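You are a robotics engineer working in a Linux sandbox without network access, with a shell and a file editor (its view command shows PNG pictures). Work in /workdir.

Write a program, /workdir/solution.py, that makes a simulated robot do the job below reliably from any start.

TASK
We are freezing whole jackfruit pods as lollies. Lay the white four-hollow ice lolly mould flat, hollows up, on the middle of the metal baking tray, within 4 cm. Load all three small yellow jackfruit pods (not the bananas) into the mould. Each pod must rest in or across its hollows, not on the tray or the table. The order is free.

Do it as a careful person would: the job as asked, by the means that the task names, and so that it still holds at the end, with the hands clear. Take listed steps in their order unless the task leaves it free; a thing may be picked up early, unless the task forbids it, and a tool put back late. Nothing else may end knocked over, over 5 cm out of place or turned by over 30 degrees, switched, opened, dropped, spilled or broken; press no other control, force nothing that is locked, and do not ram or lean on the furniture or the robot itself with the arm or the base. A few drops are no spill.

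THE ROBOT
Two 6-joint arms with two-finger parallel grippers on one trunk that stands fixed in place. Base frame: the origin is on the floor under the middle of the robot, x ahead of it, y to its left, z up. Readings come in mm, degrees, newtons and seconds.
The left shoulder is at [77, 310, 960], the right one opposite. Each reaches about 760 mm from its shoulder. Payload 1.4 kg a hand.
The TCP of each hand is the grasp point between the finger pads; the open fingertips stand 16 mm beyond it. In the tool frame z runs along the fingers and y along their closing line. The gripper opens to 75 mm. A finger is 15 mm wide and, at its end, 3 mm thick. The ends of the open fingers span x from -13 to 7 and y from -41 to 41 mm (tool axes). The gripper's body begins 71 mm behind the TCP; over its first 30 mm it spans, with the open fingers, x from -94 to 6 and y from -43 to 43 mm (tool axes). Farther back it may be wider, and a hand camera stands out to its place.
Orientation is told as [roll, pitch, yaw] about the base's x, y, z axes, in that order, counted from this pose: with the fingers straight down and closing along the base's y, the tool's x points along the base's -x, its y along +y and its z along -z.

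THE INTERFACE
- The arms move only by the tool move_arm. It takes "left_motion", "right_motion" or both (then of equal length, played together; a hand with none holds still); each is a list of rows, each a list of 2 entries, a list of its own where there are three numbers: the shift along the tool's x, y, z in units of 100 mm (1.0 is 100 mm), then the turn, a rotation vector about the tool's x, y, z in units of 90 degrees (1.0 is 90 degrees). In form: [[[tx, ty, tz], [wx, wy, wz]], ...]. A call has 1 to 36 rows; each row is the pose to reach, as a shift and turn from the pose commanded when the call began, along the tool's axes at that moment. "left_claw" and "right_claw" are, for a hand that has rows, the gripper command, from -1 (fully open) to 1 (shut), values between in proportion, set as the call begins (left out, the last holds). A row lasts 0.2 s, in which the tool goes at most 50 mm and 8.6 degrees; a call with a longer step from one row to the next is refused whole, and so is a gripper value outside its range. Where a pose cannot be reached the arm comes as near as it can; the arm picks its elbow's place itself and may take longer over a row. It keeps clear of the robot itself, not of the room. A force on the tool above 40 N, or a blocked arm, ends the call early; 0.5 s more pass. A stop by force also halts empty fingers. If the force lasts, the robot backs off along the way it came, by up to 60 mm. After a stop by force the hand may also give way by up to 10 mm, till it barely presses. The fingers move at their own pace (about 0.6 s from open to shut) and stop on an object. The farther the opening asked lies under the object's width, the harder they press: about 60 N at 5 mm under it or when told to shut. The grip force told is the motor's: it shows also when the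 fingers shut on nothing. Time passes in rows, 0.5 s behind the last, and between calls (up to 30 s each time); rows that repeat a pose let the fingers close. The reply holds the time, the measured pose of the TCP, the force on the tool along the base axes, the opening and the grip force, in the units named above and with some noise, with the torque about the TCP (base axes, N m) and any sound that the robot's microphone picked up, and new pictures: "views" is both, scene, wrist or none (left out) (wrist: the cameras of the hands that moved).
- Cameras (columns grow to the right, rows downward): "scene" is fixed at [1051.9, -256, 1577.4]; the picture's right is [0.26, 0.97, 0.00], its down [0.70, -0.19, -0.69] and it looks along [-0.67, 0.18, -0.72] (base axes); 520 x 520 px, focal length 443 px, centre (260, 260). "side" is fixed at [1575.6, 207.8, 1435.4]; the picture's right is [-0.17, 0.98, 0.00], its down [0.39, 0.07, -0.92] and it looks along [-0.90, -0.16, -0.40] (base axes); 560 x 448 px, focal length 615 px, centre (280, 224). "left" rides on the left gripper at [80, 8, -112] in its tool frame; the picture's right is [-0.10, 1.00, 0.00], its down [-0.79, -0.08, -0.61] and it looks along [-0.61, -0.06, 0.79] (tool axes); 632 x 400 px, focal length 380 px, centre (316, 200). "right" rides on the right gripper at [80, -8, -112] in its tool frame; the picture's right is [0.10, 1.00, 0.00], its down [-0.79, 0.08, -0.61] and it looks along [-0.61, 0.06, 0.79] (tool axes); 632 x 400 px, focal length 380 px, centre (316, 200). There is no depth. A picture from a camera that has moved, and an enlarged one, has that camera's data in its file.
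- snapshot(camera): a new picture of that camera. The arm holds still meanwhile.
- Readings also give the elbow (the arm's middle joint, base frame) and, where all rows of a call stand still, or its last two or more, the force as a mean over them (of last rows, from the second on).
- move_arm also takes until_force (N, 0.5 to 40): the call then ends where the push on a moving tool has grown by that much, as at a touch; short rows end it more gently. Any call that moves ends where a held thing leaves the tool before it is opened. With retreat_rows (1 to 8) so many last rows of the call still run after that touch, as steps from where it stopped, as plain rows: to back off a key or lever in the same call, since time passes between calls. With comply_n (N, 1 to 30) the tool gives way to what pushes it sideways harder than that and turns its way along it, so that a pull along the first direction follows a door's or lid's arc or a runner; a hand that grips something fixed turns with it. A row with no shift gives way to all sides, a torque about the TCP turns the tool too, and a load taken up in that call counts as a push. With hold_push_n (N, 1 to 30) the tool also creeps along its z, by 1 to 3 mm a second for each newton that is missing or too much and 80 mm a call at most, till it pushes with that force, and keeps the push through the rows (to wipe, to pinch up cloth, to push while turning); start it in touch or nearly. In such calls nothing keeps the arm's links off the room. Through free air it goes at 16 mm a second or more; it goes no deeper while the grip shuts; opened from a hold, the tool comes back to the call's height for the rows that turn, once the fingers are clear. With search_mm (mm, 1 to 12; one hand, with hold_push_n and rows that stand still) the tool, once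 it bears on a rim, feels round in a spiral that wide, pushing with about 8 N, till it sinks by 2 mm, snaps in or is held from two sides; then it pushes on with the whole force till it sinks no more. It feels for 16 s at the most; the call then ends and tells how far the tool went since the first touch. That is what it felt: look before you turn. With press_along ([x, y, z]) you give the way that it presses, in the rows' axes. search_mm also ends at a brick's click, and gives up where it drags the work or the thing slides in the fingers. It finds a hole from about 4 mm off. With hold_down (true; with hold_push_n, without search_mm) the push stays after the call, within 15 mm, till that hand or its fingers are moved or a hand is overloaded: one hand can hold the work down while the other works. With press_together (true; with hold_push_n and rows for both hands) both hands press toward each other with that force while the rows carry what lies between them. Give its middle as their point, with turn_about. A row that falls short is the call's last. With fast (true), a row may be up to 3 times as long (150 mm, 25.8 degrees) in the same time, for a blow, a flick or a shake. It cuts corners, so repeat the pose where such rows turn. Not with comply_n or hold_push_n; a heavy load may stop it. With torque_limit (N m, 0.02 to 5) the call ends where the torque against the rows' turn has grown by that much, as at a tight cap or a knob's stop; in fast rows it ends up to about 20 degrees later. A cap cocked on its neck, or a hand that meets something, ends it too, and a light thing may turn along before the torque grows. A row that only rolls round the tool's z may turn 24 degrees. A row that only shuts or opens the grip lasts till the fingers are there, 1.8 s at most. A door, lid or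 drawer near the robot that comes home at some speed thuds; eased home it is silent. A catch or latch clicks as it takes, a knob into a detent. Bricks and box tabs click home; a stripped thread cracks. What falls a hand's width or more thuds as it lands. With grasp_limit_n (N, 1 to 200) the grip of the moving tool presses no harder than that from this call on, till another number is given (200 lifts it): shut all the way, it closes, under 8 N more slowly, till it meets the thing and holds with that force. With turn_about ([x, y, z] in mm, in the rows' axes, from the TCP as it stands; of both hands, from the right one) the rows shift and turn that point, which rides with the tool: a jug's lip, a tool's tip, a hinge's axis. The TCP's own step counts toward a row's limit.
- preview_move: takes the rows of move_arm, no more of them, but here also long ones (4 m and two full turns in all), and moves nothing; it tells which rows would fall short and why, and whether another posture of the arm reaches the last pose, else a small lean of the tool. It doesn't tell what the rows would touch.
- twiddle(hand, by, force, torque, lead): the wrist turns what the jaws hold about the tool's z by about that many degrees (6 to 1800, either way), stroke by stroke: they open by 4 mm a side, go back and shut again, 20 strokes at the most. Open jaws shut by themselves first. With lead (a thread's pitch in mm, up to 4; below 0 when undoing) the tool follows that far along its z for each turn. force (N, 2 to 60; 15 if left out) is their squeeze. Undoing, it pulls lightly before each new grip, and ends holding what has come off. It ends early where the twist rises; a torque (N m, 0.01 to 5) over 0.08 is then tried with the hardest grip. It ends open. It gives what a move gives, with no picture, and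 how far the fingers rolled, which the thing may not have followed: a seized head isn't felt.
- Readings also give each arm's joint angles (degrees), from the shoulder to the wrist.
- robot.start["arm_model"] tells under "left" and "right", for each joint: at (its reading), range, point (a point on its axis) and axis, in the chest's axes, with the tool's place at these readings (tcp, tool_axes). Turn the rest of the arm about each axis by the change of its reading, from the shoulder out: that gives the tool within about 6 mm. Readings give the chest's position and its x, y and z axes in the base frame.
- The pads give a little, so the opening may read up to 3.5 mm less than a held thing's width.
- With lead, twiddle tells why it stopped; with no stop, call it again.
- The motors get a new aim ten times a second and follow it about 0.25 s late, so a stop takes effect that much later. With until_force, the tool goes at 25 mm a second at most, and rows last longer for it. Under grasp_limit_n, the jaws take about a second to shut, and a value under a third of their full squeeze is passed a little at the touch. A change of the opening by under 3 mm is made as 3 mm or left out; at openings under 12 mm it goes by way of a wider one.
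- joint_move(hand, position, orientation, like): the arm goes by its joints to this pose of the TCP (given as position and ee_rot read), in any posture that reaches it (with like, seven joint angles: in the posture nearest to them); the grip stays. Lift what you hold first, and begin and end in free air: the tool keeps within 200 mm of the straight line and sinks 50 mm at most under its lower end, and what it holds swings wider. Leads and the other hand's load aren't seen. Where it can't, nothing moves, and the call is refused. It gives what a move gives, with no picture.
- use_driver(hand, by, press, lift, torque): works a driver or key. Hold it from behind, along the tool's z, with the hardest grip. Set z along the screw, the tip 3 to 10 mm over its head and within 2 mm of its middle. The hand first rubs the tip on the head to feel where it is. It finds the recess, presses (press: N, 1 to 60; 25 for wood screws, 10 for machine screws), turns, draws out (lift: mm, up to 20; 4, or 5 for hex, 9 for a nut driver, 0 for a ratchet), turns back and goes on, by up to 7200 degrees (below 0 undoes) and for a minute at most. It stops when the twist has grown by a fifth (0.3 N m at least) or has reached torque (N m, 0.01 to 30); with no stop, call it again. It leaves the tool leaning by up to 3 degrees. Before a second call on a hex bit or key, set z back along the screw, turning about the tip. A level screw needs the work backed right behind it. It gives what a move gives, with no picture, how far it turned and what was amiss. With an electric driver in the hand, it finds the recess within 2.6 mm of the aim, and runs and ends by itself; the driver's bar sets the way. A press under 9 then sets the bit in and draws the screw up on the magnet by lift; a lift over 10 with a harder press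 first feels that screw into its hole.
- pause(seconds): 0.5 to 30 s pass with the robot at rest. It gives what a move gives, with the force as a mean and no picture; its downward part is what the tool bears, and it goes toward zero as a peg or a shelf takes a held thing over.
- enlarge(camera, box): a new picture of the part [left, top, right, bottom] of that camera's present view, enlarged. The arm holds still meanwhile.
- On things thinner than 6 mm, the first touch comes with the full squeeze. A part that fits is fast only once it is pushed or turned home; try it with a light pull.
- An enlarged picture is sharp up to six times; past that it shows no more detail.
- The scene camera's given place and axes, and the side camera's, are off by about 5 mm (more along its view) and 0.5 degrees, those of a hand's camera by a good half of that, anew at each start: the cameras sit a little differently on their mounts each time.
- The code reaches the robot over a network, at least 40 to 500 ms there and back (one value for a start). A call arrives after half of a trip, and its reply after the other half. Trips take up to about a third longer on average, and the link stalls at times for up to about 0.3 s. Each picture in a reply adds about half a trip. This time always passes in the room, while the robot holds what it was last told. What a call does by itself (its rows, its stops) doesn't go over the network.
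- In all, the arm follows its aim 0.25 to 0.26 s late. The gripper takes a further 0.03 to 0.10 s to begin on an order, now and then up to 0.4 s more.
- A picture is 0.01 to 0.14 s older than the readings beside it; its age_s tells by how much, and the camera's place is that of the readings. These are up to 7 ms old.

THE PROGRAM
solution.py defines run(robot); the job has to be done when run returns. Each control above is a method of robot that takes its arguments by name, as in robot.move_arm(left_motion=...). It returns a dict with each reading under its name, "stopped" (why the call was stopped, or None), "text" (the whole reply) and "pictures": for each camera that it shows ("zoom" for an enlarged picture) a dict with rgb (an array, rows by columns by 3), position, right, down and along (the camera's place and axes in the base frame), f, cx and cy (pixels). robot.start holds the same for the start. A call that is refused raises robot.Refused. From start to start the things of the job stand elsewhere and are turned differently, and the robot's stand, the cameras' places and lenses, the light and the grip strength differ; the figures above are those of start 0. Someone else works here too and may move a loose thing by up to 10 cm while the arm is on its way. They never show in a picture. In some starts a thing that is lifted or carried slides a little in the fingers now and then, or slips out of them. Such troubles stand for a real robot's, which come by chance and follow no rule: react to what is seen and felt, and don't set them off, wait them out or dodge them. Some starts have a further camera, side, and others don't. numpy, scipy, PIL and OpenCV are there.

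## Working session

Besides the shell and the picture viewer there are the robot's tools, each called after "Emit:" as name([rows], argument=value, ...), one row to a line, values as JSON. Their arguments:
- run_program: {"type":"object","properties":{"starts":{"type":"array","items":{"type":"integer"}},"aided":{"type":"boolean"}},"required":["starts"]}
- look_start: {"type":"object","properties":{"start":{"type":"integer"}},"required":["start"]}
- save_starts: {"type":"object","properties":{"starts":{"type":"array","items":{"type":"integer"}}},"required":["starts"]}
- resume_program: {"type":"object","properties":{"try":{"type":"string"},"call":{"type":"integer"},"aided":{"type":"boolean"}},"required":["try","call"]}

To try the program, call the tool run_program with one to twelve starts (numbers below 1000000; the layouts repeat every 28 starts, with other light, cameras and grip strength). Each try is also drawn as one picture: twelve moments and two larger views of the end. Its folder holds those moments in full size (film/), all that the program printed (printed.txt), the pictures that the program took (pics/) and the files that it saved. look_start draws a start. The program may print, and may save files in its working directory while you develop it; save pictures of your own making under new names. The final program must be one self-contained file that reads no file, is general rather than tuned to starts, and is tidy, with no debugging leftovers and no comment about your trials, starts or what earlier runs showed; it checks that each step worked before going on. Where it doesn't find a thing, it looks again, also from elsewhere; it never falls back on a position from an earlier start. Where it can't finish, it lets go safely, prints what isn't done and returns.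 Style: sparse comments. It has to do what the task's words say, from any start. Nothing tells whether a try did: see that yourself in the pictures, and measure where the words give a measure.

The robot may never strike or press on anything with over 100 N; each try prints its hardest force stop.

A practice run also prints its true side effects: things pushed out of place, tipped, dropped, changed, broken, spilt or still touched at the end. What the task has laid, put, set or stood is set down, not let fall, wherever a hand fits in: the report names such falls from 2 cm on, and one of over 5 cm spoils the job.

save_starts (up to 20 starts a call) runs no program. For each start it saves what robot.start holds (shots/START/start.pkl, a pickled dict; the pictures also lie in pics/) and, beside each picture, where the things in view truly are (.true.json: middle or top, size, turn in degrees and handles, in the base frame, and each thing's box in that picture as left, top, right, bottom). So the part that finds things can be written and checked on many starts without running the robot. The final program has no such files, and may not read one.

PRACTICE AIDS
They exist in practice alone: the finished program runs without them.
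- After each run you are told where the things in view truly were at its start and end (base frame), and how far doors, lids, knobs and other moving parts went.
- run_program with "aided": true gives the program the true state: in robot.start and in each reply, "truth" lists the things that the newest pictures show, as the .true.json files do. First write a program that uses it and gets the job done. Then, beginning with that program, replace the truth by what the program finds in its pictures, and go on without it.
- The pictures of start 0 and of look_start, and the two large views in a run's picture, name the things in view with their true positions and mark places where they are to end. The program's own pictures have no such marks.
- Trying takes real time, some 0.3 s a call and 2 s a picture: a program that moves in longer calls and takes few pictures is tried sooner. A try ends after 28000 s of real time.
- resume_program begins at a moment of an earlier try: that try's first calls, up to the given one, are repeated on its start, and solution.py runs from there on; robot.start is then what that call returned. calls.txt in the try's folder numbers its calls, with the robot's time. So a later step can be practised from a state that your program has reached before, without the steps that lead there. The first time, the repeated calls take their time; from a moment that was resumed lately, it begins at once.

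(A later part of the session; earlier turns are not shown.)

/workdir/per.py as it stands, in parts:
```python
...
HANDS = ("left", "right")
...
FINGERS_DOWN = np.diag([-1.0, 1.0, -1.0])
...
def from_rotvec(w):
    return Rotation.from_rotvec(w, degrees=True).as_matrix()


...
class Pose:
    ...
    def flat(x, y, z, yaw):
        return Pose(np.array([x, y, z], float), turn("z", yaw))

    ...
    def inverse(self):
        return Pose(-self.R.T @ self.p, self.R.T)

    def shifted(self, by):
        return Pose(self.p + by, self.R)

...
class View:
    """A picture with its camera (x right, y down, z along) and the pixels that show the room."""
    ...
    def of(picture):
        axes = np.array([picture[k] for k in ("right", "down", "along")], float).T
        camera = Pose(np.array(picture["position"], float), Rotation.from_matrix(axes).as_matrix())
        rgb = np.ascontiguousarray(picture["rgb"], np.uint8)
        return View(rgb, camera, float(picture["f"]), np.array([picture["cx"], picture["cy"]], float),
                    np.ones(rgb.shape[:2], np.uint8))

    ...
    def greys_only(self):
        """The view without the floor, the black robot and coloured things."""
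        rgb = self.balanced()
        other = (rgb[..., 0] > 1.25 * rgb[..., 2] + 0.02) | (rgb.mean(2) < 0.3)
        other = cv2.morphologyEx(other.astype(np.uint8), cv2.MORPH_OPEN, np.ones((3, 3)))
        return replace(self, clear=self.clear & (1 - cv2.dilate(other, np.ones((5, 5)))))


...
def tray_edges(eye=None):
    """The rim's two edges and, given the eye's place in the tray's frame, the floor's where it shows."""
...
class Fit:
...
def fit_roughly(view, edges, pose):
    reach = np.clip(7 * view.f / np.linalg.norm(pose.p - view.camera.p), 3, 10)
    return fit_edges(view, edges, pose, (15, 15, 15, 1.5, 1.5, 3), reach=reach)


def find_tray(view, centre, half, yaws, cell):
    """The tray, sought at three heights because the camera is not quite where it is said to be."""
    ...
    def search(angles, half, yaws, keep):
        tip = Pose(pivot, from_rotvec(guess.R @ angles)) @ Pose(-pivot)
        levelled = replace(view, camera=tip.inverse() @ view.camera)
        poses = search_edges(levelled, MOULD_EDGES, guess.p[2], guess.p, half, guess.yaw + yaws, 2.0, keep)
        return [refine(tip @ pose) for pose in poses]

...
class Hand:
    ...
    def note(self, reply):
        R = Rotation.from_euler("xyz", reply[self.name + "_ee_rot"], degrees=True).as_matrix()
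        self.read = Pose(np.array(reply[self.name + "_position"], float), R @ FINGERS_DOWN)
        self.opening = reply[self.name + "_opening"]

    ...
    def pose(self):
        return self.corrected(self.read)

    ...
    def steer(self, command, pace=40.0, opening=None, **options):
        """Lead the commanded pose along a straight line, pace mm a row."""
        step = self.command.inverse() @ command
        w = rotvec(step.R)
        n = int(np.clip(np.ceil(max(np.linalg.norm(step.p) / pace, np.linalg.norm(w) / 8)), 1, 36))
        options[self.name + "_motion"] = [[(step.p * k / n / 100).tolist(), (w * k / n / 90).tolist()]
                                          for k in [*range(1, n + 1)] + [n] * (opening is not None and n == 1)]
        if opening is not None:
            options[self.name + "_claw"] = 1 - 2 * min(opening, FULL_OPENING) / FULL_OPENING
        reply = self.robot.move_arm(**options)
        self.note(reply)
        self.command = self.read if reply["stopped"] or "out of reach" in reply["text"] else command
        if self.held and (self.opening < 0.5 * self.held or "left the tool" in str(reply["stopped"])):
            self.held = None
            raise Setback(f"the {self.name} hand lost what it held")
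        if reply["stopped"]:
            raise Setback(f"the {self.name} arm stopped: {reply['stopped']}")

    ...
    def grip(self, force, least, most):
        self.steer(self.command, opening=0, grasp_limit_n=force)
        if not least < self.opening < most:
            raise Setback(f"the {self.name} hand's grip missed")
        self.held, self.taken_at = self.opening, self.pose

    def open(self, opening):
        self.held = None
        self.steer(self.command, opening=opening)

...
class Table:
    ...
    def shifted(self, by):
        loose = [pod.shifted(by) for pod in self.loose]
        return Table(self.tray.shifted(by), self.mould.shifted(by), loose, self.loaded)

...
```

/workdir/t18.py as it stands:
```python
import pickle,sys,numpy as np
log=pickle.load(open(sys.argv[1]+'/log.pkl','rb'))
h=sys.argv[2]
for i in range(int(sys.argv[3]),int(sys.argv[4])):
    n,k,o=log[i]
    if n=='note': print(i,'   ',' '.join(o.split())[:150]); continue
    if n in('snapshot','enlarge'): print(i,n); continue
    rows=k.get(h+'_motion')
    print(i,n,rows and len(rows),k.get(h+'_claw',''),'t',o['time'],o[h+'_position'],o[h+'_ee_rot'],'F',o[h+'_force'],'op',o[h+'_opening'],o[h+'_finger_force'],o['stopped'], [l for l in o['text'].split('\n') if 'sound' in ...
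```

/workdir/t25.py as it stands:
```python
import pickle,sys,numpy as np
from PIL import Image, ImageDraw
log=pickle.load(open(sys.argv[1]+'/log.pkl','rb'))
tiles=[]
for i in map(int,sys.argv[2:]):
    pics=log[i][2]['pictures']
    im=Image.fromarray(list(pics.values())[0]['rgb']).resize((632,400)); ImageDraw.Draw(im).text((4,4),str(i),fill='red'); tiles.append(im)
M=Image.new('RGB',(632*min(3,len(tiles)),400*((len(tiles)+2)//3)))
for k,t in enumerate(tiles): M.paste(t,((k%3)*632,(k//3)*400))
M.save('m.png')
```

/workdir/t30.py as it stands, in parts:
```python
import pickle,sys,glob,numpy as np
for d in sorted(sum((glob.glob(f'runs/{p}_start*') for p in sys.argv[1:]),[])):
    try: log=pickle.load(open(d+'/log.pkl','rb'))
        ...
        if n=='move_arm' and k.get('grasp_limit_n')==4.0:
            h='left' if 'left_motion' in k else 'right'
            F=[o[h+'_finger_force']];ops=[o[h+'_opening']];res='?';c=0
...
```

View /workdir/runs/019_start162/film.png

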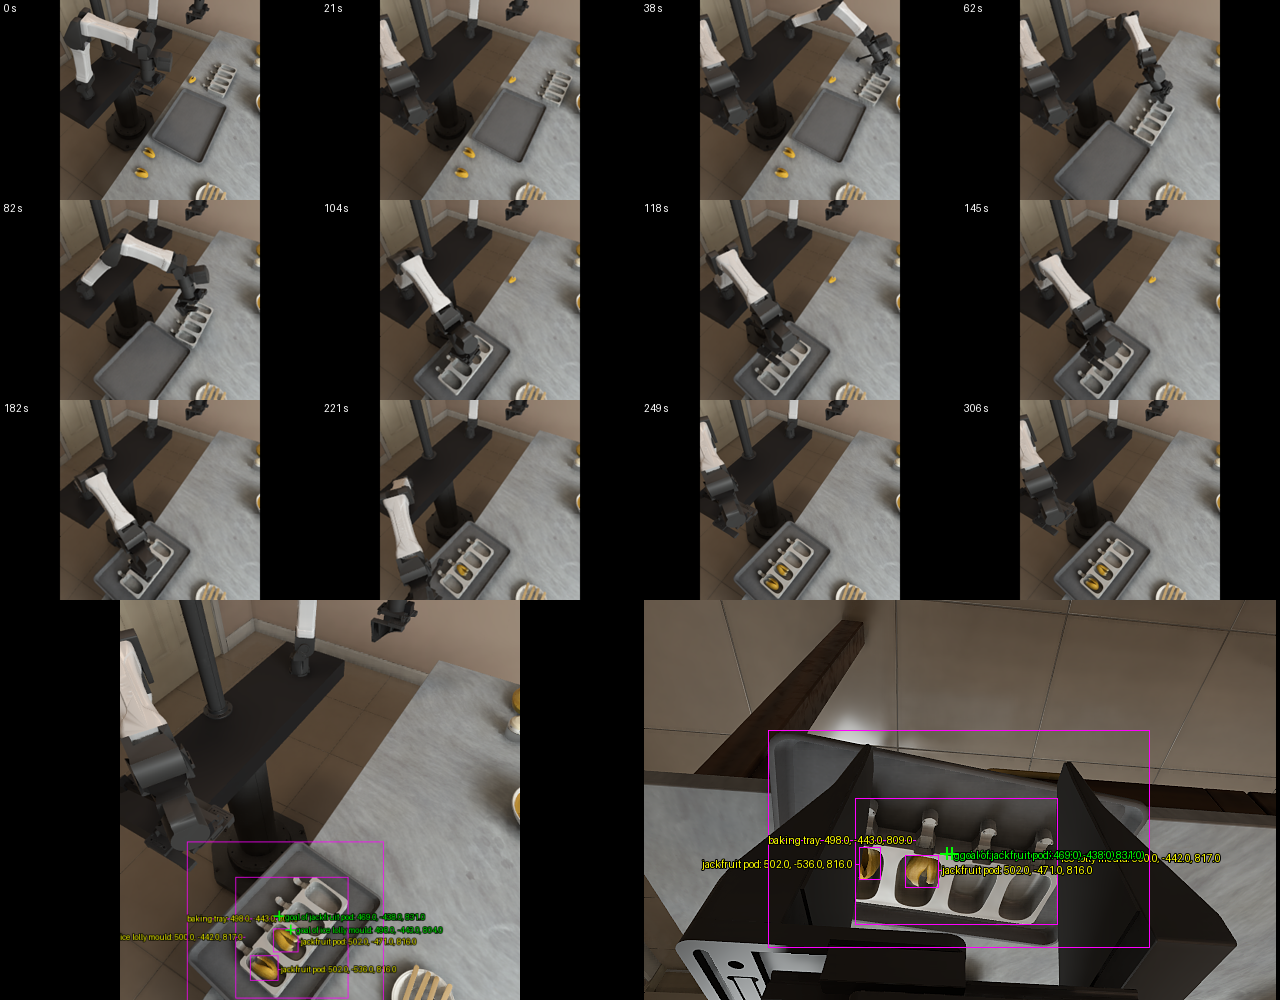

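```bash
cd /workdir && python3 t18.py runs/019_start162 left 44 112 | cut -c1-175
```

```text
44     learn left [-0.8 -0.9 1. -0.2]
45     find_pods 0.0s
46 move_arm 4 -0.28 t 33.2 [688.5, 300.1, 867.0] [-1.9, -44.2, 0.4] F [-11.6, -0.3, -0.7] op 48.1 0.0 None []
47     go left [689.9 301.1 858. ] yaw -1.3 tilt 45.0 miss [-1.9 -1. 11.3] open 48.1 lag -5.3
48 snapshot
49     find_mould_closely [714.1 184.1 824.9] yaw -1.5 tilt 0.2 agree 0.84 seen 0.63 0.0s
50     learn left [-0.8 -0.8 0.7 0.4]
51     go left [690.8 301.6 857.6] yaw -1.4 tilt 45.1 miss [-2.8 -1.5 12.3] open 48.1 lag -5.3
52 move_arm 4  t 34.9 [693.6, 302.1, 832.7] [-1.7, -44.9, 0.3] F [-0.1, 0.1, 1.1] op 48.1 0.1 None []
53 move_arm 1  t 35.8 [691.8, 301.7, 823.9] [-1.7, -44.5, -0.3] F [6.6, -0.1, 1.7] op 48.1 0.1 None []
54     go left [690.8 301.6 825.6] yaw -1.4 tilt 45.1 miss [0.5 0.1 1.2] open 48.1 lag -9.2
55 move_arm 2 1.0 t 38.2 [692.1, 299.4, 821.8] [-2.1, -44.6, -0.6] F [-2.6, 0.3, 1.0] op 8.5 36.7 None []
56     grip left 8.5
57 move_arm 4  t 39.7 [684.2, 301.6, 838.4] [-1.9, -41.9, -0.4] F [13.6, -0.2, -2.3] op 8.1 39.3 None []
58 move_arm 1  t 40.7 [693.4, 300.3, 857.2] [-1.3, -44.8, -1.4] F [12.1, 0.2, -2.4] op 8.1 38.7 None []
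59     go left [691.6 299.4 856.9] yaw -2.0 tilt 45.4 miss [1.3 0.9 3.2] open 8.1 lag 18.4
60 move_arm 1  t 41.5 [691.9, 300.9, 856.0] [-1.4, -44.3, -1.3] F [-2.5, -1.2, -2.6] op 8.1 38.8 None []
61     go left [691.4 300.9 857. ] yaw -2.2 tilt 45.1 miss [0. 0. 1.9] open 8.1 lag 19.6
62 move_arm 1  t 42.3 [677.7, 271.7, 857.4] [-0.2, -42.3, -2.2] F [7.9, -0.5, -3.3] op 8.1 39.2 None []
63     go left [680.3 267.3 857. ] yaw -2.1 tilt 45.1 miss [-3. 4.4 3.3] open 8.1 lag 16.2
64 move_arm 1  t 43.3 [669.3, 254.6, 859.5] [1.3, -42.6, -1.1] F [10.2, 1.6, -0.2] op 8.1 38.6 None []
65 move_arm 1  t 44.1 [668.4, 240.5, 856.0] [0.5, -43.9, -0.9] F [12.3, 2.4, -1.6] op 7.9 38.4 None []
66     go left [669.1 233.6 857. ] yaw -2.0 tilt 45.1 miss [-1.2 6.9 2.1] open 7.9 lag 14.2
67 move_arm 1  t 44.9 [661.1, 225.3, 861.3] [2.6, -43.8, -1.1] F [11.8, 1.5, -0.7] op 7.9 38.3 None []
68 move_arm 1  t 45.8 [658.9, 210.5, 857.6] [0.4, -43.9, -0.6] F [5.3, 2.8, -0.8] op 7.9 37.4 None []
69     go left [657.9 200. 857. ] yaw -1.9 tilt 45.2 miss [ 0.4 10.5 3.8] open 7.9 lag 10.4
70 move_arm 1  t 46.7 [648.9, 181.2, 856.4] [1.2, -43.6, -1.2] F [6.0, 1.2, -1.2] op 7.7 38.1 None []
71 move_arm 1  t 47.5 [646.1, 171.0, 855.3] [0.3, -43.6, -1.3] F [5.9, 1.9, -1.2] op 7.7 37.8 None []
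72     go left [646.7 166.3 857. ] yaw -1.7 tilt 45.2 miss [-1.2 4.6 1.5] open 7.7 lag 8.9
73 move_arm 1  t 48.3 [638.7, 146.6, 855.9] [1.1, -44.0, -1.1] F [8.5, -1.1, -1.1] op 7.7 37.8 None []
74 move_arm 1  t 49.1 [634.7, 137.1, 852.8] [0.1, -43.8, -0.8] F [-3.8, 3.7, -1.8] op 7.7 37.2 None []
75     go left [635.6 132.7 857. ] yaw -1.6 tilt 45.2 miss [-1.5 4.4 -0.9] open 7.7 lag 9.8
76 move_arm 1  t 49.9 [625.3, 115.5, 855.8] [1.4, -43.9, -0.6] F [-4.1, 3.5, -1.2] op 7.7 37.2 None []
77 move_arm 1  t 50.9 [622.8, 103.9, 857.7] [0.6, -43.7, -1.5] F [3.9, 0.0, -0.2] op 7.7 37.2 None []
78     go left [624.4 99. 857. ] yaw -1.5 tilt 45.2 miss [-2.2 4.8 4. ] open 7.7 lag 5.8
79 move_arm 1  t 51.7 [613.7, 82.5, 860.0] [1.8, -44.2, -1.0] F [-10.5, 7.1, 0.3] op 7.7 37.2 None []
80 move_arm 1  t 52.5 [613.9, 69.5, 855.8] [0.1, -43.8, -0.8] F [-10.0, 7.7, -1.1] op 7.7 37.3 None []
81     go left [613.2 65.4 857. ] yaw -1.4 tilt 45.2 miss [0. 4.1 2.2] open 7.7 lag 3.6
82 move_arm 1  t 53.3 [604.4, 47.3, 860.6] [1.5, -44.7, -0.5] F [0.4, 1.4, 0.9] op 7.7 37.1 None []
83 move_arm 1  t 54.1 [602.4, 36.2, 856.2] [-0.1, -43.9, -0.7] F [-6.0, 5.8, -0.4] op 7.7 37.4 None []
84     go left [602. 31.7 857. ] yaw -1.2 tilt 45.2 miss [-0.3 4.4 2.6] open 7.7 lag 1.0
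85 move_arm 1  t 55.0 [594.5, 12.4, 859.2] [1.0, -44.8, 0.0] F [-0.8, 3.3, -0.3] op 7.7 36.9 None []
86 move_arm 1  t 55.8 [593.7, 5.0, 855.5] [-0.1, -44.0, -0.1] F [-10.7, 11.3, 0.3] op 7.7 36.8 None []
87     go left [590.9 -1.9 857. ] yaw -1.1 tilt 45.3 miss [2.1 6.9 1.9] open 7.7 lag -0.9
88 move_arm 1  t 56.6 [584.1, -21.1, 856.2] [0.7, -44.6, 0.2] F [-12.2, 11.2, -0.1] op 7.7 36.4 None []
89 move_arm 1  t 57.4 [582.9, -31.7, 854.0] [-0.2, -44.1, 0.1] F [-7.9, 9.1, -0.6] op 7.7 36.6 None ['heard: thud']
90     go left [579.7 -35.6 857. ] yaw -1.0 tilt 45.3 miss [2.5 3.9 0.4] open 7.7 lag -1.4
91 enlarge
92     find_tray [524.3 -93.1 818. ] yaw -4.0 tilt 0.0 agree 0.36 seen 0.52 0.9s
93     find_mould [ 602. -155.5 856.9] yaw -3.8 tilt 0.0 agree 0.81 seen 0.90 0.5s
94 enlarge
95     find_tray [493.8 -78.5 818. ] yaw 0.2 tilt 0.0 agree 0.35 seen 0.57 0.8s
96     find_mould [ 613. -153.5 856.9] yaw -2.3 tilt 0.0 agree 0.56 seen 0.99 0.5s
97 move_arm 1  t 61.5 [581.1, -33.0, 846.5] [-0.9, -43.8, 0.3] F [-1.6, 3.7, -0.3] op 7.7 36.9 None []
98 move_arm 1  t 62.3 [578.3, -32.7, 846.9] [-0.5, -43.1, -0.2] F [-4.1, 5.4, -2.7] op 7.7 36.8 None []
99 move_arm 1  t 63.1 [579.0, -33.4, 854.6] [0.0, -43.1, -1.1] F [-10.3, 9.6, -3.5] op 7.7 36.7 None []
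100     go left [580.4 -33. 857. ] yaw -0.4 tilt 44.9 miss [-2.1 -0.4 1. ] open 7.7 lag 11.8
101     go left [579.7 -35.6 857. ] yaw -1.0 tilt 45.3 miss [-1.4 2.1 1. ] open 7.7 lag 11.8
102 snapshot
103     find_mould_closely [ 592.4 -151.4 851.8] yaw -5.5 tilt 3.5 agree 0.87 seen 0.45 0.0s
104 move_arm 4  t 64.8 [576.6, -29.9, 830.5] [-3.0, -41.8, 5.4] F [-3.3, 2.2, 1.4] op 7.7 36.9 None []
105 move_arm 1  t 65.6 [579.9, -34.1, 824.8] [-4.6, -42.0, 7.3] F [-6.7, 5.8, 1.7] op 7.7 36.5 None []
106     go left [579.8 -34.2 828.3] yaw 4.0 tilt 43.5 miss [-0.6 0. -0.2] open 7.7 lag -4.2
107 move_arm 2 0.4 t 67.7 [580.4, -33.0, 825.0] [-4.5, -42.0, 7.2] F [0.9, -0.1, 0.8] op 22.7 0.1 None []
108     open left 22.5 22.7
109 move_arm 4  t 69.1 [579.8, -31.3, 890.7] [-4.1, -41.5, 7.3] F [3.3, -2.4, -0.5] op 22.7 0.1 None []
110     go left [579.7 -33. 885. ] yaw 4.1 tilt 43.3 miss [-0.6 1.7 9. ] open 22.7 lag 9.4
111     lay_mould ok
```

```bash
cd /workdir && awk '$1>=163 && $1<=280' runs/019_start146/notes.txt | grep -vE 'learn|snapshot|find_pods' | cut -c1-150
```

```text
164 go right [ 594.1 -149.5  886.4] yaw 1.3 tilt 30.0 miss [ 0.2  0.4 12.6] open 75.0 lag -6.6 
166 find_mould_closely [ 664.2 -148.   829.5] yaw 0.3 tilt 0.1 agree 0.82 seen 0.93 0.0s
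170 go right [ 640.7 -208.3  862.7] yaw 0.9 tilt 36.0 miss [-0.5  0.1 11.2] open 48.0 lag -5.2 
172 find_mould_closely [ 664.6 -146.3  829.7] yaw 1.0 tilt 0.1 agree 0.77 seen 0.81 0.5s
174 go right [ 641.2 -207.4  862.7] yaw 0.9 tilt 36.0 miss [-1.1 -0.8 11.4] open 48.0 lag -5.2 
177 go right [ 641.2 -207.4  830.7] yaw 0.9 tilt 36.0 miss [-0.4 -0.4  1.1] open 48.0 lag -8.7 
179 find_mould_closely [ 663.8 -145.   829.9] yaw 1.1 tilt 0.1 agree 0.75 seen 0.66 0.5s
181 grip right 18.0
184 go right [ 641.7 -206.6  859.2] yaw 0.9 tilt 36.3 miss [-0.4 -0.3  2.1] open 18.0 lag 21.6 
186 find_mould_closely [ 664.9 -146.4  859.7] yaw 1.1 tilt 0.1 agree 0.68 seen 0.64 1.6s
188 go right [ 641.5 -206.7  859.8] yaw 0.8 tilt 36.3 miss [0.  0.  2.3] open 18.0 lag 20.9 
189 go right [ 629.7 -211.1  859.8] yaw -0.3 tilt 36.1 miss [11.9  4.4  2.3] open 18.0 lag 20.9 
191 find_mould_closely [ 664.6 -146.3  860.4] yaw 1.0 tilt 0.1 agree 0.67 seen 0.64 1.6s
192 [enlarge] 
193 find_tray [ 622.  -128.1  818. ] yaw 0.3 tilt 0.0 agree 0.58 seen 0.60 0.7s
194 find_mould [ 661.3 -148.   860.4] yaw 0.9 tilt 0.0 agree 0.73 seen 0.80 0.4s
196 go right [ 643.7 -206.4  859.7] yaw 0.8 tilt 36.8 miss [0.  0.  6.5] open 18.0 lag 16.8 
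198 go right [ 626.1 -186.4  859.7] yaw 0.1 tilt 36.2 miss [-4.  -2.6  1.6] open 18.0 lag 15.0 
200 find_mould_closely [ 645.3 -128.4  858.3] yaw 0.9 tilt 1.9 agree 0.69 seen 0.64 1.6s
202 go right [ 625.9 -186.6  830.6] yaw -0.2 tilt 36.0 miss [-2.6 -1.3  1.9] open 18.0 lag -1.9 
204 open right 32.0 32.1
206 go right [ 625.6 -186.8  885. ] yaw 0.3 tilt 36.1 miss [-0.7 -0.8  9.1] open 32.1 lag 12.4 
207 lay_mould ok
209 go right [ 270. -450.  980.] yaw -0.0 tilt 0.0 miss [3.7 1.3 8.9] open 74.7 lag 3.5 
211 find_tray [ 623.2 -152.4  818. ] yaw -0.0 tilt 0.0 agree 0.64 seen 0.87 1.6s
212 [enlarge] 
213 find_tray [ 623.2 -152.5  818. ] yaw 0.0 tilt 0.0 agree 0.66 seen 1.00 0.4s
214 find_mould [ 637.6 -134.3  826. ] yaw 0.8 tilt 0.0 agree 0.74 seen 1.00 1.2s
215 [enlarge] 
216 find_mould [ 639.3 -129.8  830. ] yaw 0.6 tilt 0.0 agree 0.84 seen 1.00 0.6s
219 survey ===== off 39.7 loose 3 loaded [] rel [-2.  22.5]
220 next_step MOULD right cost 77 grasp [ 615.5 -130.1  831. ] yaw 0.6 tilt 33.0 o48 release [ 624.  -152.5  831. ] yaw 0.0 tilt 33.0 False
222 go right [ 575.9 -130.5  886.4] yaw 0.6 tilt 30.0 miss [-3.5 -3.3  8.7] open 74.7 lag -2.7 
224 find_mould_closely [ 646.1 -128.4  830.1] yaw 0.2 tilt 0.1 agree 0.81 seen 0.89 0.0s
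228 go right [ 621.6 -128.3  862.8] yaw 0.3 tilt 36.0 miss [-2.6 -0.3 10.4] open 47.7 lag -4.4 
230 find_mould_closely [ 646.7 -129.7  830.3] yaw 0.1 tilt 0.1 agree 0.81 seen 0.96 0.0s
232 go right [ 622.3 -129.8  862.8] yaw 0.2 tilt 36.0 miss [-3.3  1.1 10.2] open 47.7 lag -4.4 
235 go right [ 622.3 -129.8  830.8] yaw 0.2 tilt 36.0 miss [-0.2 -0.1  0.7] open 47.7 lag -8.5 
237 find_mould_closely [ 646.4 -129.5  829.9] yaw 0.1 tilt 0.1 agree 0.79 seen 0.78 0.0s
239 grip right 19.5
242 go right [ 622.8 -129.4  858.1] yaw 0.2 tilt 36.3 miss [0.1 0.7 0.3] open 19.2 lag 21.5 
244 find_mould_closely [ 646.3 -129.6  858.6] yaw -0.3 tilt 0.6 agree 0.77 seen 0.75 0.5s
246 go right [ 623.3 -128.8  858.1] yaw 0.3 tilt 35.9 miss [0.  0.  3.9] open 19.2 lag 18.0 
248 go right [ 631.2 -150.1  858.1] yaw 0.6 tilt 35.2 miss [-4.4 -1.3 13.6] open 19.2 lag 4.3 
250 find_mould_closely [ 650.3 -152.9  871.7] yaw -0.4 tilt 0.9 agree 0.75 seen 0.75 0.5s
251 [enlarge] 
252 find_tray [ 625.8 -119.7  818. ] yaw 0.1 tilt 0.0 agree 0.50 seen 0.60 0.7s
253 find_mould [ 647.1 -153.3  871.7] yaw -0.1 tilt 0.0 agree 0.75 seen 0.73 0.5s
255 go right [ 628.1 -151.7  857.7] yaw 0.3 tilt 34.8 miss [ 0.   0.  11.8] open 19.2 lag 6.5 
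257 go right [ 630.  -117.9  857.7] yaw 0.9 tilt 35.2 miss [-4.8 -2.3  3.9] open 19.2 lag 2.5 
259 find_mould_closely [ 649.5 -120.8  861.1] yaw 0.9 tilt 0.8 agree 0.77 seen 0.75 0.5s
261 go right [ 629.3 -118.3  829.3] yaw 0.5 tilt 35.0 miss [-3.7 -1.7  2.7] open 18.9 lag -2.7 
263 open right 33.5 33.9
265 go right [ 625.7 -119.9  885. ] yaw 0.6 tilt 34.2 miss [ 1.3  0.1 25. ] open 33.9 lag -3.4 
266 lay_mould ok
268 go right [ 270. -450.  980.] yaw -0.0 tilt 0.0 miss [0.8 0.8 3.8] open 75.0 lag 2.2 
270 find_tray [ 623.3 -152.5  818. ] yaw -0.0 tilt 0.0 agree 0.64 seen 0.87 1.5s
271 [enlarge] 
272 find_tray [ 623.4 -152.1  818. ] yaw 0.0 tilt 0.0 agree 0.64 seen 1.00 0.5s
273 find_mould [ 640.7 -128.4  826. ] yaw 0.3 tilt 0.0 agree 0.75 seen 1.00 1.1s
274 [enlarge] 
275 find_mould [ 642.4 -123.9  830. ] yaw 0.2 tilt 0.0 agree 0.83 seen 1.00 0.6s
278 survey ===== off 41.0 loose 3 loaded [] rel [ 1.  28.1]
279 next_step MOULD right cost 106 grasp [ 618.  -124.   830.8] yaw 0.2 tilt 36.0 o48 release [ 623.4 -152.1  830.8] yaw 0.0 tilt 36.0 False
```

```bash
cd /workdir && python3 t25.py runs/019_start146 192 251 && cp m.png m1.png; cat > t31.py <<'EOF'
import pickle,sys,glob,re,numpy as np
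from per import *
for d in sorted(sum((glob.glob(f'runs/{p}_start*') for p in sys.argv[1:]),[])):
    try: log=pickle.load(open(d+'/log.pkl','rb'))
    except Exception: continue
    cmd={};read={};held=None;out=[];trail=[]
    s=log[0][2]
    def P(o,h): return Pose(np.array(o[h+'_position'],float),Rotation.from_euler('xyz',o[h+'_ee_rot'],degrees=True).as_matrix()@FINGERS_DOWN)
    for h in HANDS: cmd[h]=read[h]=P(s,h)
    last=None
    for i,(n,k,o) in enumerate(log):
        if n=='note':
            if o.startswith('find_mould_closely'):
                m=re.search(r'\[(.*?)\] yaw (\S+) tilt (\S+) agree (\S+)',o); v=np.array(m.group(1).split(),float)
                if held=='M': out.append(f't{m.group(3)}/z{v[2]:.0f}')
                else: last=v
            continue
        if n!='move_arm': continue
        h='left' if 'left_motion' in k else 'right'
        row=k[h+'_motion'][-1]; c=cmd[h]@Pose(np.array(row[0])*100,from_rotvec(np.array(row[1])*90))
        r=P(o,h); way=(c.p-read[h].p)[:2]; step=(c.p-cmd[h].p)[:2]
        if held and np.linalg.norm(step)>20 and not o['stopped']: trail.append((c.p-r.p)[:2]@step/np.linalg.norm(step))
        cmd[h]=r if o['stopped'] or 'out of reach' in o['text'] else c; read[h]=r
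        if h+'_claw' in k or o['stopped']:
            if held: out.append(f'{held} trail {min(trail or [0]):.0f}..{max(trail or [0]):.0f} |')
            held={40.0:'M',4.0:'P'}.get(k.get('grasp_limit_n')); trail=[]
            if held=='M': out.append(f'[{h[0]} wall {r.p[1]-last[1]:.0f} lean {r.tilt:.0f} op {o[h+"_opening"]:.0f}]')
    print(d[5:],' '.join(out).replace('P trail','P'))
EOF
python3 t31.py 011 016 019
```

```text
011_start1 [l wall -0 lean 28 op 18] t1.3/z860 t1.5/z858 t1.2/z856 M trail -3..2 | P 2..5 | P 0..4 | P -1..1 |
011_start11 [l wall 0 lean 28 op 18] t2.1/z856 t0.6/z858 t0.3/z862 M trail -2..2 | P 0..2 | P 1..2 | P -0..2 |
011_start17 [l wall 116 lean 34 op 7] t1.5/z857 t1.6/z856 t1.7/z855 M trail 1..5 | P 0..3 | P 2..4 | P -0..2 |
011_start6 [l wall 116 lean 42 op 8] t3.1/z850 t1.0/z880 M trail -2..5 | [r wall 1 lean 35 op 18] t0.1/z857 t0.1/z859 t0.3/z859 M trail 7..7 | P 1..3 | P -1..3 | P 2..3 |
016_start112 [l wall 60 lean 38 op 19] t0.5/z855 t1.0/z858 t1.2/z872 M trail 2..4 | P 0..3 | P -0..3 | P 1..1 | P 1..4 |
016_start113 [l wall -0 lean 25 op 18] t1.4/z859 t1.1/z857 t0.8/z859 M trail -4..2 | P 1..5 | P 1..3 | P 1..2 |
016_start114 [l wall 62 lean 40 op 18] t0.7/z860 t1.7/z857 t1.8/z856 M trail 1..4 | P 1..1 | P -1..3 | P 0..3 | P 1..4 |
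016_start115 [l wall -0 lean 12 op 18] t1.6/z858 t0.5/z858 t0.2/z856 M trail 1..4 | P -1..0 | P -0..4 | P -2..3 |
016_start116 [l wall 63 lean 46 op 18] t1.1/z858 t1.2/z856 M trail -2..3 | [r wall 2 lean 29 op 18] t0.6/z857 t0.1/z860 t0.1/z860 M trail 0..0 | P -3..-0 | P -1..3 | P 0..3 |
016_start117 [l wall 61 lean 30 op 18] t0.3/z860 t1.0/z857 t0.7/z853 M trail 0..3 | P -0..2 | P 1..3 | P 0..3 |
016_start118 [l wall 114 lean 42 op 8] t1.5/z852 t2.8/z853 t0.8/z854 M trail 1..4 | [r wall 1 lean 35 op 19] t0.6/z861 t0.2/z859 t0.2/z859 M trail 3..4 | P -0..2 | P -0..2 | P 0..0 | P 1..3 |
016_start119 [l wall 59 lean 26 op 18] t0.1/z856 t1.2/z855 t0.6/z862 M trail 0..4 | P -1..2 | P 2..4 | P -1..1 |
016_start129 [l wall 116 lean 37 op 7] t2.5/z853 t1.8/z854 t1.6/z859 M trail 1..6 | P 1..3 | P 0..3 | P 0..3 |
016_start131 [l wall 61 lean 42 op 20] t1.9/z863 t0.9/z857 t0.4/z859 M trail 0..4 | P 2..4 | P -0..3 | P -0..2 |
016_start132 [l wall 61 lean 19 op 18] t1.5/z856 t0.7/z860 t1.0/z857 M trail -1..2 | P -1..2 | P -2..2 | P -1..1 |
016_start134 [l wall 116 lean 45 op 8] t2.2/z854 t1.4/z877 M trail 0..6 | P -1..2 | P 0..0 | P 4..5 | P -1..-1 | P 2..3 | [r wall 60 lean 29 op 18] t0.8/z860 t0.5/z857 t0.2/z857 M trail 0..0 | P 1..2 |
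019_start140 [l wall 61 lean 38 op 18] t1.4/z859 t1.1/z857 t2.9/z854 M trail -3..6 | P -0..1 | P 1..3 | P 0..3 |
019_start142 [l wall 61 lean 40 op 18] t0.9/z861 t1.0/z856 t1.9/z878 M trail 1..4 | P -1..4 | P -0..3 | P -3..2 |
019_start144 [l wall 116 lean 37 op 7] M trail 0..0 | [l wall 116 lean 36 op 8] t4.0/z854 t0.8/z848 t0.7/z853 M trail 1..8 | P 1..3 | P 2..4 | P 1..2 |
019_start146 [l wall 116 lean 42 op 8] t1.0/z854 t2.5/z854 M trail -1..4 | [r wall 2 lean 35 op 19] t0.9/z861 t1.6/z857 t0.7/z877 M trail 0..0 | [r wall -62 lean 35 op 18] t0.1/z860 t0.1/z860 t1.9/z858 M trail -2..-2 | [r wall 0 lean 35 op 20] t0.6/z859 t0.9/z872 t0.8/z861 M trail -1..2 | [r wall -1 lean 35 op 19] t0.5/z862 t1.7/z859 t0.3/z876 M trail 1..2 | P 0..3 | P -1..1 | P 2..4 | [r wall 116 lean 48 op 8] M trail 3..5 |
019_start148 [l wall 61 lean 35 op 18] t0.6/z860 t1.1/z859 t0.8/z861 M trail -1..5 | P -0..4 | P -0..4 | P 0..4 |
019_start150 [l wall 60 lean 35 op 18] t0.5/z856 t1.2/z858 t1.2/z859 M trail -2..6 | P 1..2 | P 2..3 | P -1..2 |
019_start152 [l wall -1 lean 29 op 18] t0.6/z861 t0.7/z856 t0.1/z857 M trail -3..1 | P 1..3 | P 0..1 | P 0..3 |
019_start154 [l wall 0 lean 12 op 18] t0.2/z860 t0.1/z859 t0.2/z858 M trail -3..1 | P -2..2 | P -2..1 | [l wall 118 lean 13 op 7] t2.5/z856 t0.3/z863 t1.3/z864 M trail 0..0 | [r wall -115 lean 16 op 11] t6.2/z843 t5.5/z846 t1.2/z855 M trail -0..-0 | [l wall 115 lean 12 op 8] t3.7/z853 t0.8/z862 t0.2/z862 M trail 0..0 | P -2..1 |
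019_start156 [l wall 60 lean 30 op 18] t0.6/z856 t1.1/z858 t0.6/z863 M trail 1..3 | P 1..3 | P 1..3 | P 2..4 |
019_start158 [l wall 59 lean 44 op 18] t0.9/z862 t1.4/z856 t0.3/z878 M trail -2..4 | P -0..1 | P 1..2 | P 1..2 |
019_start160 [l wall 60 lean 19 op 18] t1.6/z856 t0.9/z856 t0.2/z858 M trail 1..4 | P 0..4 | P 0..2 | P -1..2 |
019_start162 [l wall 115 lean 45 op 8] t3.5/z852 M trail 2..36 | [r wall 3 lean 23 op 18] t3.4/z861 t1.9/z857 t0.1/z858 M trail -2..0 | [r wall 2 lean 12 op 18] t0.2/z860 t0.2/z870 t0.4/z868 M trail 0..0 | P -0..3 | P -0..2 |
```

View /workdir/m1.png

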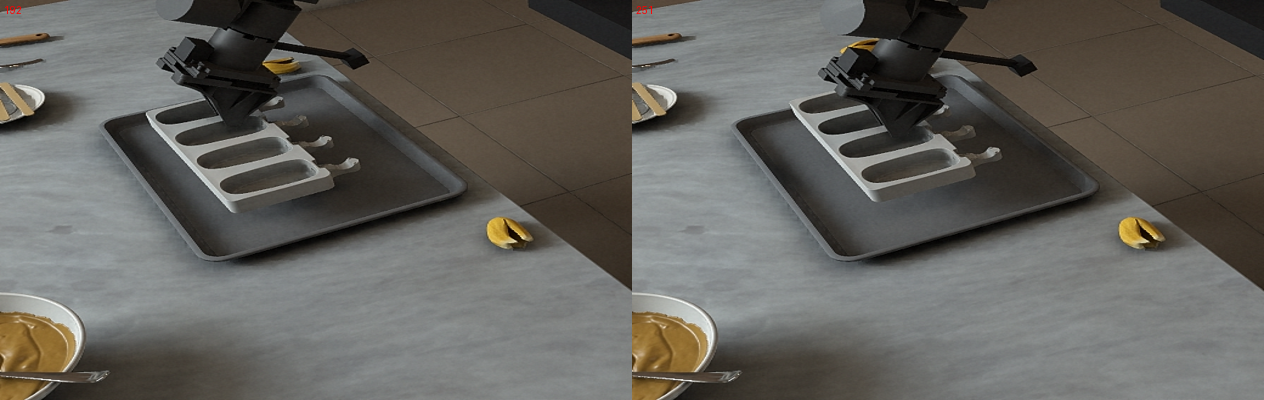

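```bash
cd /workdir && grep -E 'survey|RAISED|SHORT|next_step' runs/019_start154/notes.txt | cut -c1-170; nproc; cat > t32.py <<'EOF'
import pickle,sys,glob,re,numpy as np
from per import *
from multiprocessing import Pool
def cases():
    C=[]
    for d in sorted(sum((glob.glob(f'runs/{p}_start*') for p in ('011','016','019')),[])):
        if d.endswith('162'): continue
        log=pickle.load(open(d+'/log.pkl','rb')); tray={}; cam=None; held=False
        for i,(n,k,o) in enumerate(log):
            if n=='move_arm' and ('left_claw' in k or 'right_claw' in k): held=k.get('grasp_limit_n')==40.0
            if n=='enlarge': cam=k['camera']; pic=o['pictures']['zoom']
            if n=='note' and o.startswith('find_tray') and log[i-1][0]=='enlarge':
                m=re.search(r'\[(.*?)\] yaw (\S+) tilt (\S+) agree (\S+) seen (\S+)',o); p=Pose.flat(*np.array(m.group(1).split(),float),float(m.group(2)))
                if held:
                    if cam in tray: C.append((d[5:],i,pic,tray[cam],p,float(m.group(4)),float(m.group(5))))
                elif float(m.group(4))>0.45: tray[cam]=p
    return C
if __name__=='__main__':
    C=cases(); pickle.dump(C,open('tray_cases.pkl','wb'))
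    for d,i,pic,t,p,a,s in C:
        e=(p.p-t.p)[:2]
        if np.linalg.norm(e)>4 or a<0.5: print(d,i,e.round(),a,s)
    print(len(C))
EOF
python3 t32.py
```

```text
14 survey ===== off 356.3 loose 3 loaded [] rel [ 25.9 353.8]
15 next_step MOULD left cost 18 grasp [494.6 415.2 827. ] yaw -0.8 tilt 12.0 o48 release [475.2  61.4 831. ] yaw -0.6 tilt 12.0 False
27 lay_mould RAISED Setback('the mould is not where it was')
41 survey ===== off 417.0 loose 3 loaded [] rel [ 48.3 412. ]
42 next_step MOULD left cost 18 grasp [517.  473.8 827. ] yaw -1.0 tilt 12.0 o48 release [475.2  61.7 831. ] yaw -0.6 tilt 12.0 False
121 survey ===== off 31.1 loose 3 loaded [] rel [-0.1  1.2]
122 next_step POD left cost 84 grasp [356.6 328.3 820.5] yaw 78.7 tilt 0.0 o62 release [480.3  88.5 843.1] yaw -0.9 tilt 6.0 True
210 survey ===== off 31.5 loose 2 loaded [[-1.0, 28.0, 0.0]] rel [-0.4 -3.5]
211 next_step POD right cost 100 grasp [ 373.1 -178.6  821.1] yaw -12.1 tilt 6.0 o62 release [474.6  27.5 843.8] yaw -0.9 tilt 24.0 True
309 survey ===== off 36.7 loose 1 loaded [[-1.0, 28.0, -0.0], [5.0, -34.0, 1.0]] rel [-5.6 -2.7]
310 next_step MOULD left cost 64 grasp [468.4 172.6 831. ] yaw -0.9 tilt 12.0 o48 release [479.6 175.2 831. ] yaw -0.4 tilt 12.0 False
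368 survey ===== off 35.8 loose 1 loaded [[-1.0, 28.0, -0.0], [5.0, -34.0, 1.0]] rel [ 16. -11.]
369 next_step MOULD right cost 64 grasp [482.7 -66.4 831. ] yaw -1.0 tilt 12.0 o48 release [474.  -55.5 831. ] yaw -0.6 tilt 12.0 False
434 survey ===== off 36.3 loose 1 loaded [[-1.0, 28.0, -0.0], [5.0, -34.0, 1.0]] rel [-4.9  5.2]
435 next_step MOULD left cost 89 grasp [468.2 180.3 831. ] yaw -0.3 tilt 12.0 o48 release [479.7 175.1 831. ] yaw -0.4 tilt 12.0 False
492 survey ===== off 30.2 loose 1 loaded [[-1.0, 28.0, -0.0], [5.0, -34.0, 1.0]] rel [1.  3.5]
493 next_step POD right cost 109 grasp [ 393.9 -271.2  820.5] yaw 8.3 tilt 0.0 o62 release [483.1 -29.6 843.3] yaw -0.7 tilt 9.0 True
583 survey ===== off 29.3 loose 0 loaded [[-1.0, 29.0, 0.0], [4.0, -96.0, -1.0], [5.0, -34.0, 1.0]] rel [1.8 1.7]
2
016_start116 151 [-2.  7.] 0.68 0.86
016_start129 65 [-3.  9.] 0.64 0.86
016_start131 67 [ 1. -3.] 0.49 0.53
016_start132 63 [-2.  6.] 0.67 0.9
019_start140 64 [ 2. 12.] 0.44 0.51
019_start144 103 [7. 4.] 0.58 0.61
019_start146 63 [20. 31.] 0.45 0.67
019_start146 131 [17.  2.] 0.47 0.71
019_start146 193 [-1. 24.] 0.58 0.6
019_start146 252 [ 3. 33.] 0.5 0.6
019_start146 313 [-1. 26.] 0.55 0.54
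019_start146 643 [9. 2.] 0.53 0.65
019_start148 63 [ 6. -3.] 0.56 0.7
019_start154 96 [ 4. -3.] 0.58 0.79
019_start154 341 [  9. -11.] 0.58 0.79
019_start154 404 [-0. -5.] 0.64 0.86
019_start154 466 [-5. -2.] 0.65 0.73
019_start158 91 [20.  3.] 0.54 0.85
019_start160 63 [ 1. -7.] 0.77 0.75
39
```

```bash
cd /workdir && cat > t33.py <<'EOF'
import pickle,numpy as np
from per import *
C=pickle.load(open('tray_cases.pkl','rb')); rng=np.random.default_rng(0)
def at(view,p): return fit_roughly(view,tray_edges(p.inverse()(view.camera.p)),p)
for masked in (True,False):
    D=[];M=[];E=[]
    for d,i,pic,t,p,a,s in C:
        view=View.of(pic); view=view.greys_only() if masked else view
        st=at(view,t); an=find_tray(view,t.p,120,t.yaw+np.arange(-20,21,2),2.0)
        D.append(an.score-st.score); E.append(np.linalg.norm((an.pose.p-t.p)[:2]))
        for k in range(4):
            ang=rng.uniform(0,6.28) if k>1 else k*np.pi/2; r=rng.uniform(35,100)
            M.append(an.score-at(view,t.shifted(r*np.array([np.cos(ang),np.sin(ang),0]))).score)
    print(masked,'err',np.sort(E).round()[::3]); print(' stayed',np.sort(D).round(2)[-10:]); print(' moved',np.percentile(M,[0,5,10,25,50]).round(2))
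EOF
python3 t33.py
```

```text
True err [ 0.  0.  0.  0.  2.  3.  4.  5.  6.  7.  9. 13. 20.]
 stayed [0.01 0.02 0.02 0.02 0.02 0.03 0.03 0.05 0.08 0.11]
 moved [-0.01  0.1   0.15  0.2   0.27]
False err [0. 0. 0. 0. 0. 0. 0. 1. 3. 4. 4. 5. 8.]
 stayed [0.01 0.01 0.01 0.01 0.01 0.02 0.02 0.02 0.02 0.03]
 moved [0.06 0.16 0.18 0.24 0.3 ]
```

```bash
cd /workdir && cat > t34.py <<'EOF'
import pickle,sys,glob,re,numpy as np
Z={'M':[],'P':[]};big=[]
for d in sorted(sum((glob.glob(f'runs/{p}_start*') for p in sys.argv[1:]),[])):
    held=None
    for i,(n,k,o) in enumerate(pickle.load(open(d+'/log.pkl','rb'))):
        if n=='move_arm' and ('left_claw' in k or 'right_claw' in k or o['stopped']): held={40.0:'M',4.0:'P'}.get(k.get('grasp_limit_n'))
        if n=='note' and held and o.startswith('go ') and 'RAISED' not in o:
            m=re.search(r'\[(.*?)\].*miss \[(.*?)\].*lag (\S+)',o); t=np.array(m.group(1).split(),float); e=np.array(m.group(2).split(),float)
            Z[held].append(e[2])
            if e[2]>13: big.append((d[5:],i,held,t[2],e[2],float(m.group(3))))
for k,v in Z.items(): print(k,len(v),np.percentile(v,[0,5,25,50,75,90,95,99,100]).round(1))
for b in big[:40]: print(*b)
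EOF
python3 t34.py 016 019
```

```text
M 456 [-3.  -1.9 -0.4  1.   3.   5.8 10.4 19.  22.1]
P 904 [-7.9 -2.4 -0.8  0.3  1.7  4.4  6.9 11.6 14.8]
016_start112 71 M 859.1 13.1 3.3
016_start112 450 P 863.2 13.9 -6.1
016_start118 117 M 859.0 13.5 -0.6
016_start131 41 M 859.0 13.5 8.0
016_start131 215 P 851.1 14.2 -5.1
016_start134 66 M 858.9 22.1 -0.7
016_start134 477 M 859.8 13.9 0.3
019_start142 71 M 859.2 17.7 0.2
019_start144 370 P 866.4 13.7 0.6
019_start146 70 M 858.7 20.6 1.1
019_start146 138 M 859.2 20.5 1.2
019_start146 248 M 858.1 13.6 4.3
019_start146 318 M 859.2 17.6 -1.1
019_start146 648 M 858.7 21.1 1.3
019_start158 98 M 859.2 20.5 -1.1
019_start158 353 P 865.0 14.8 -6.4
```

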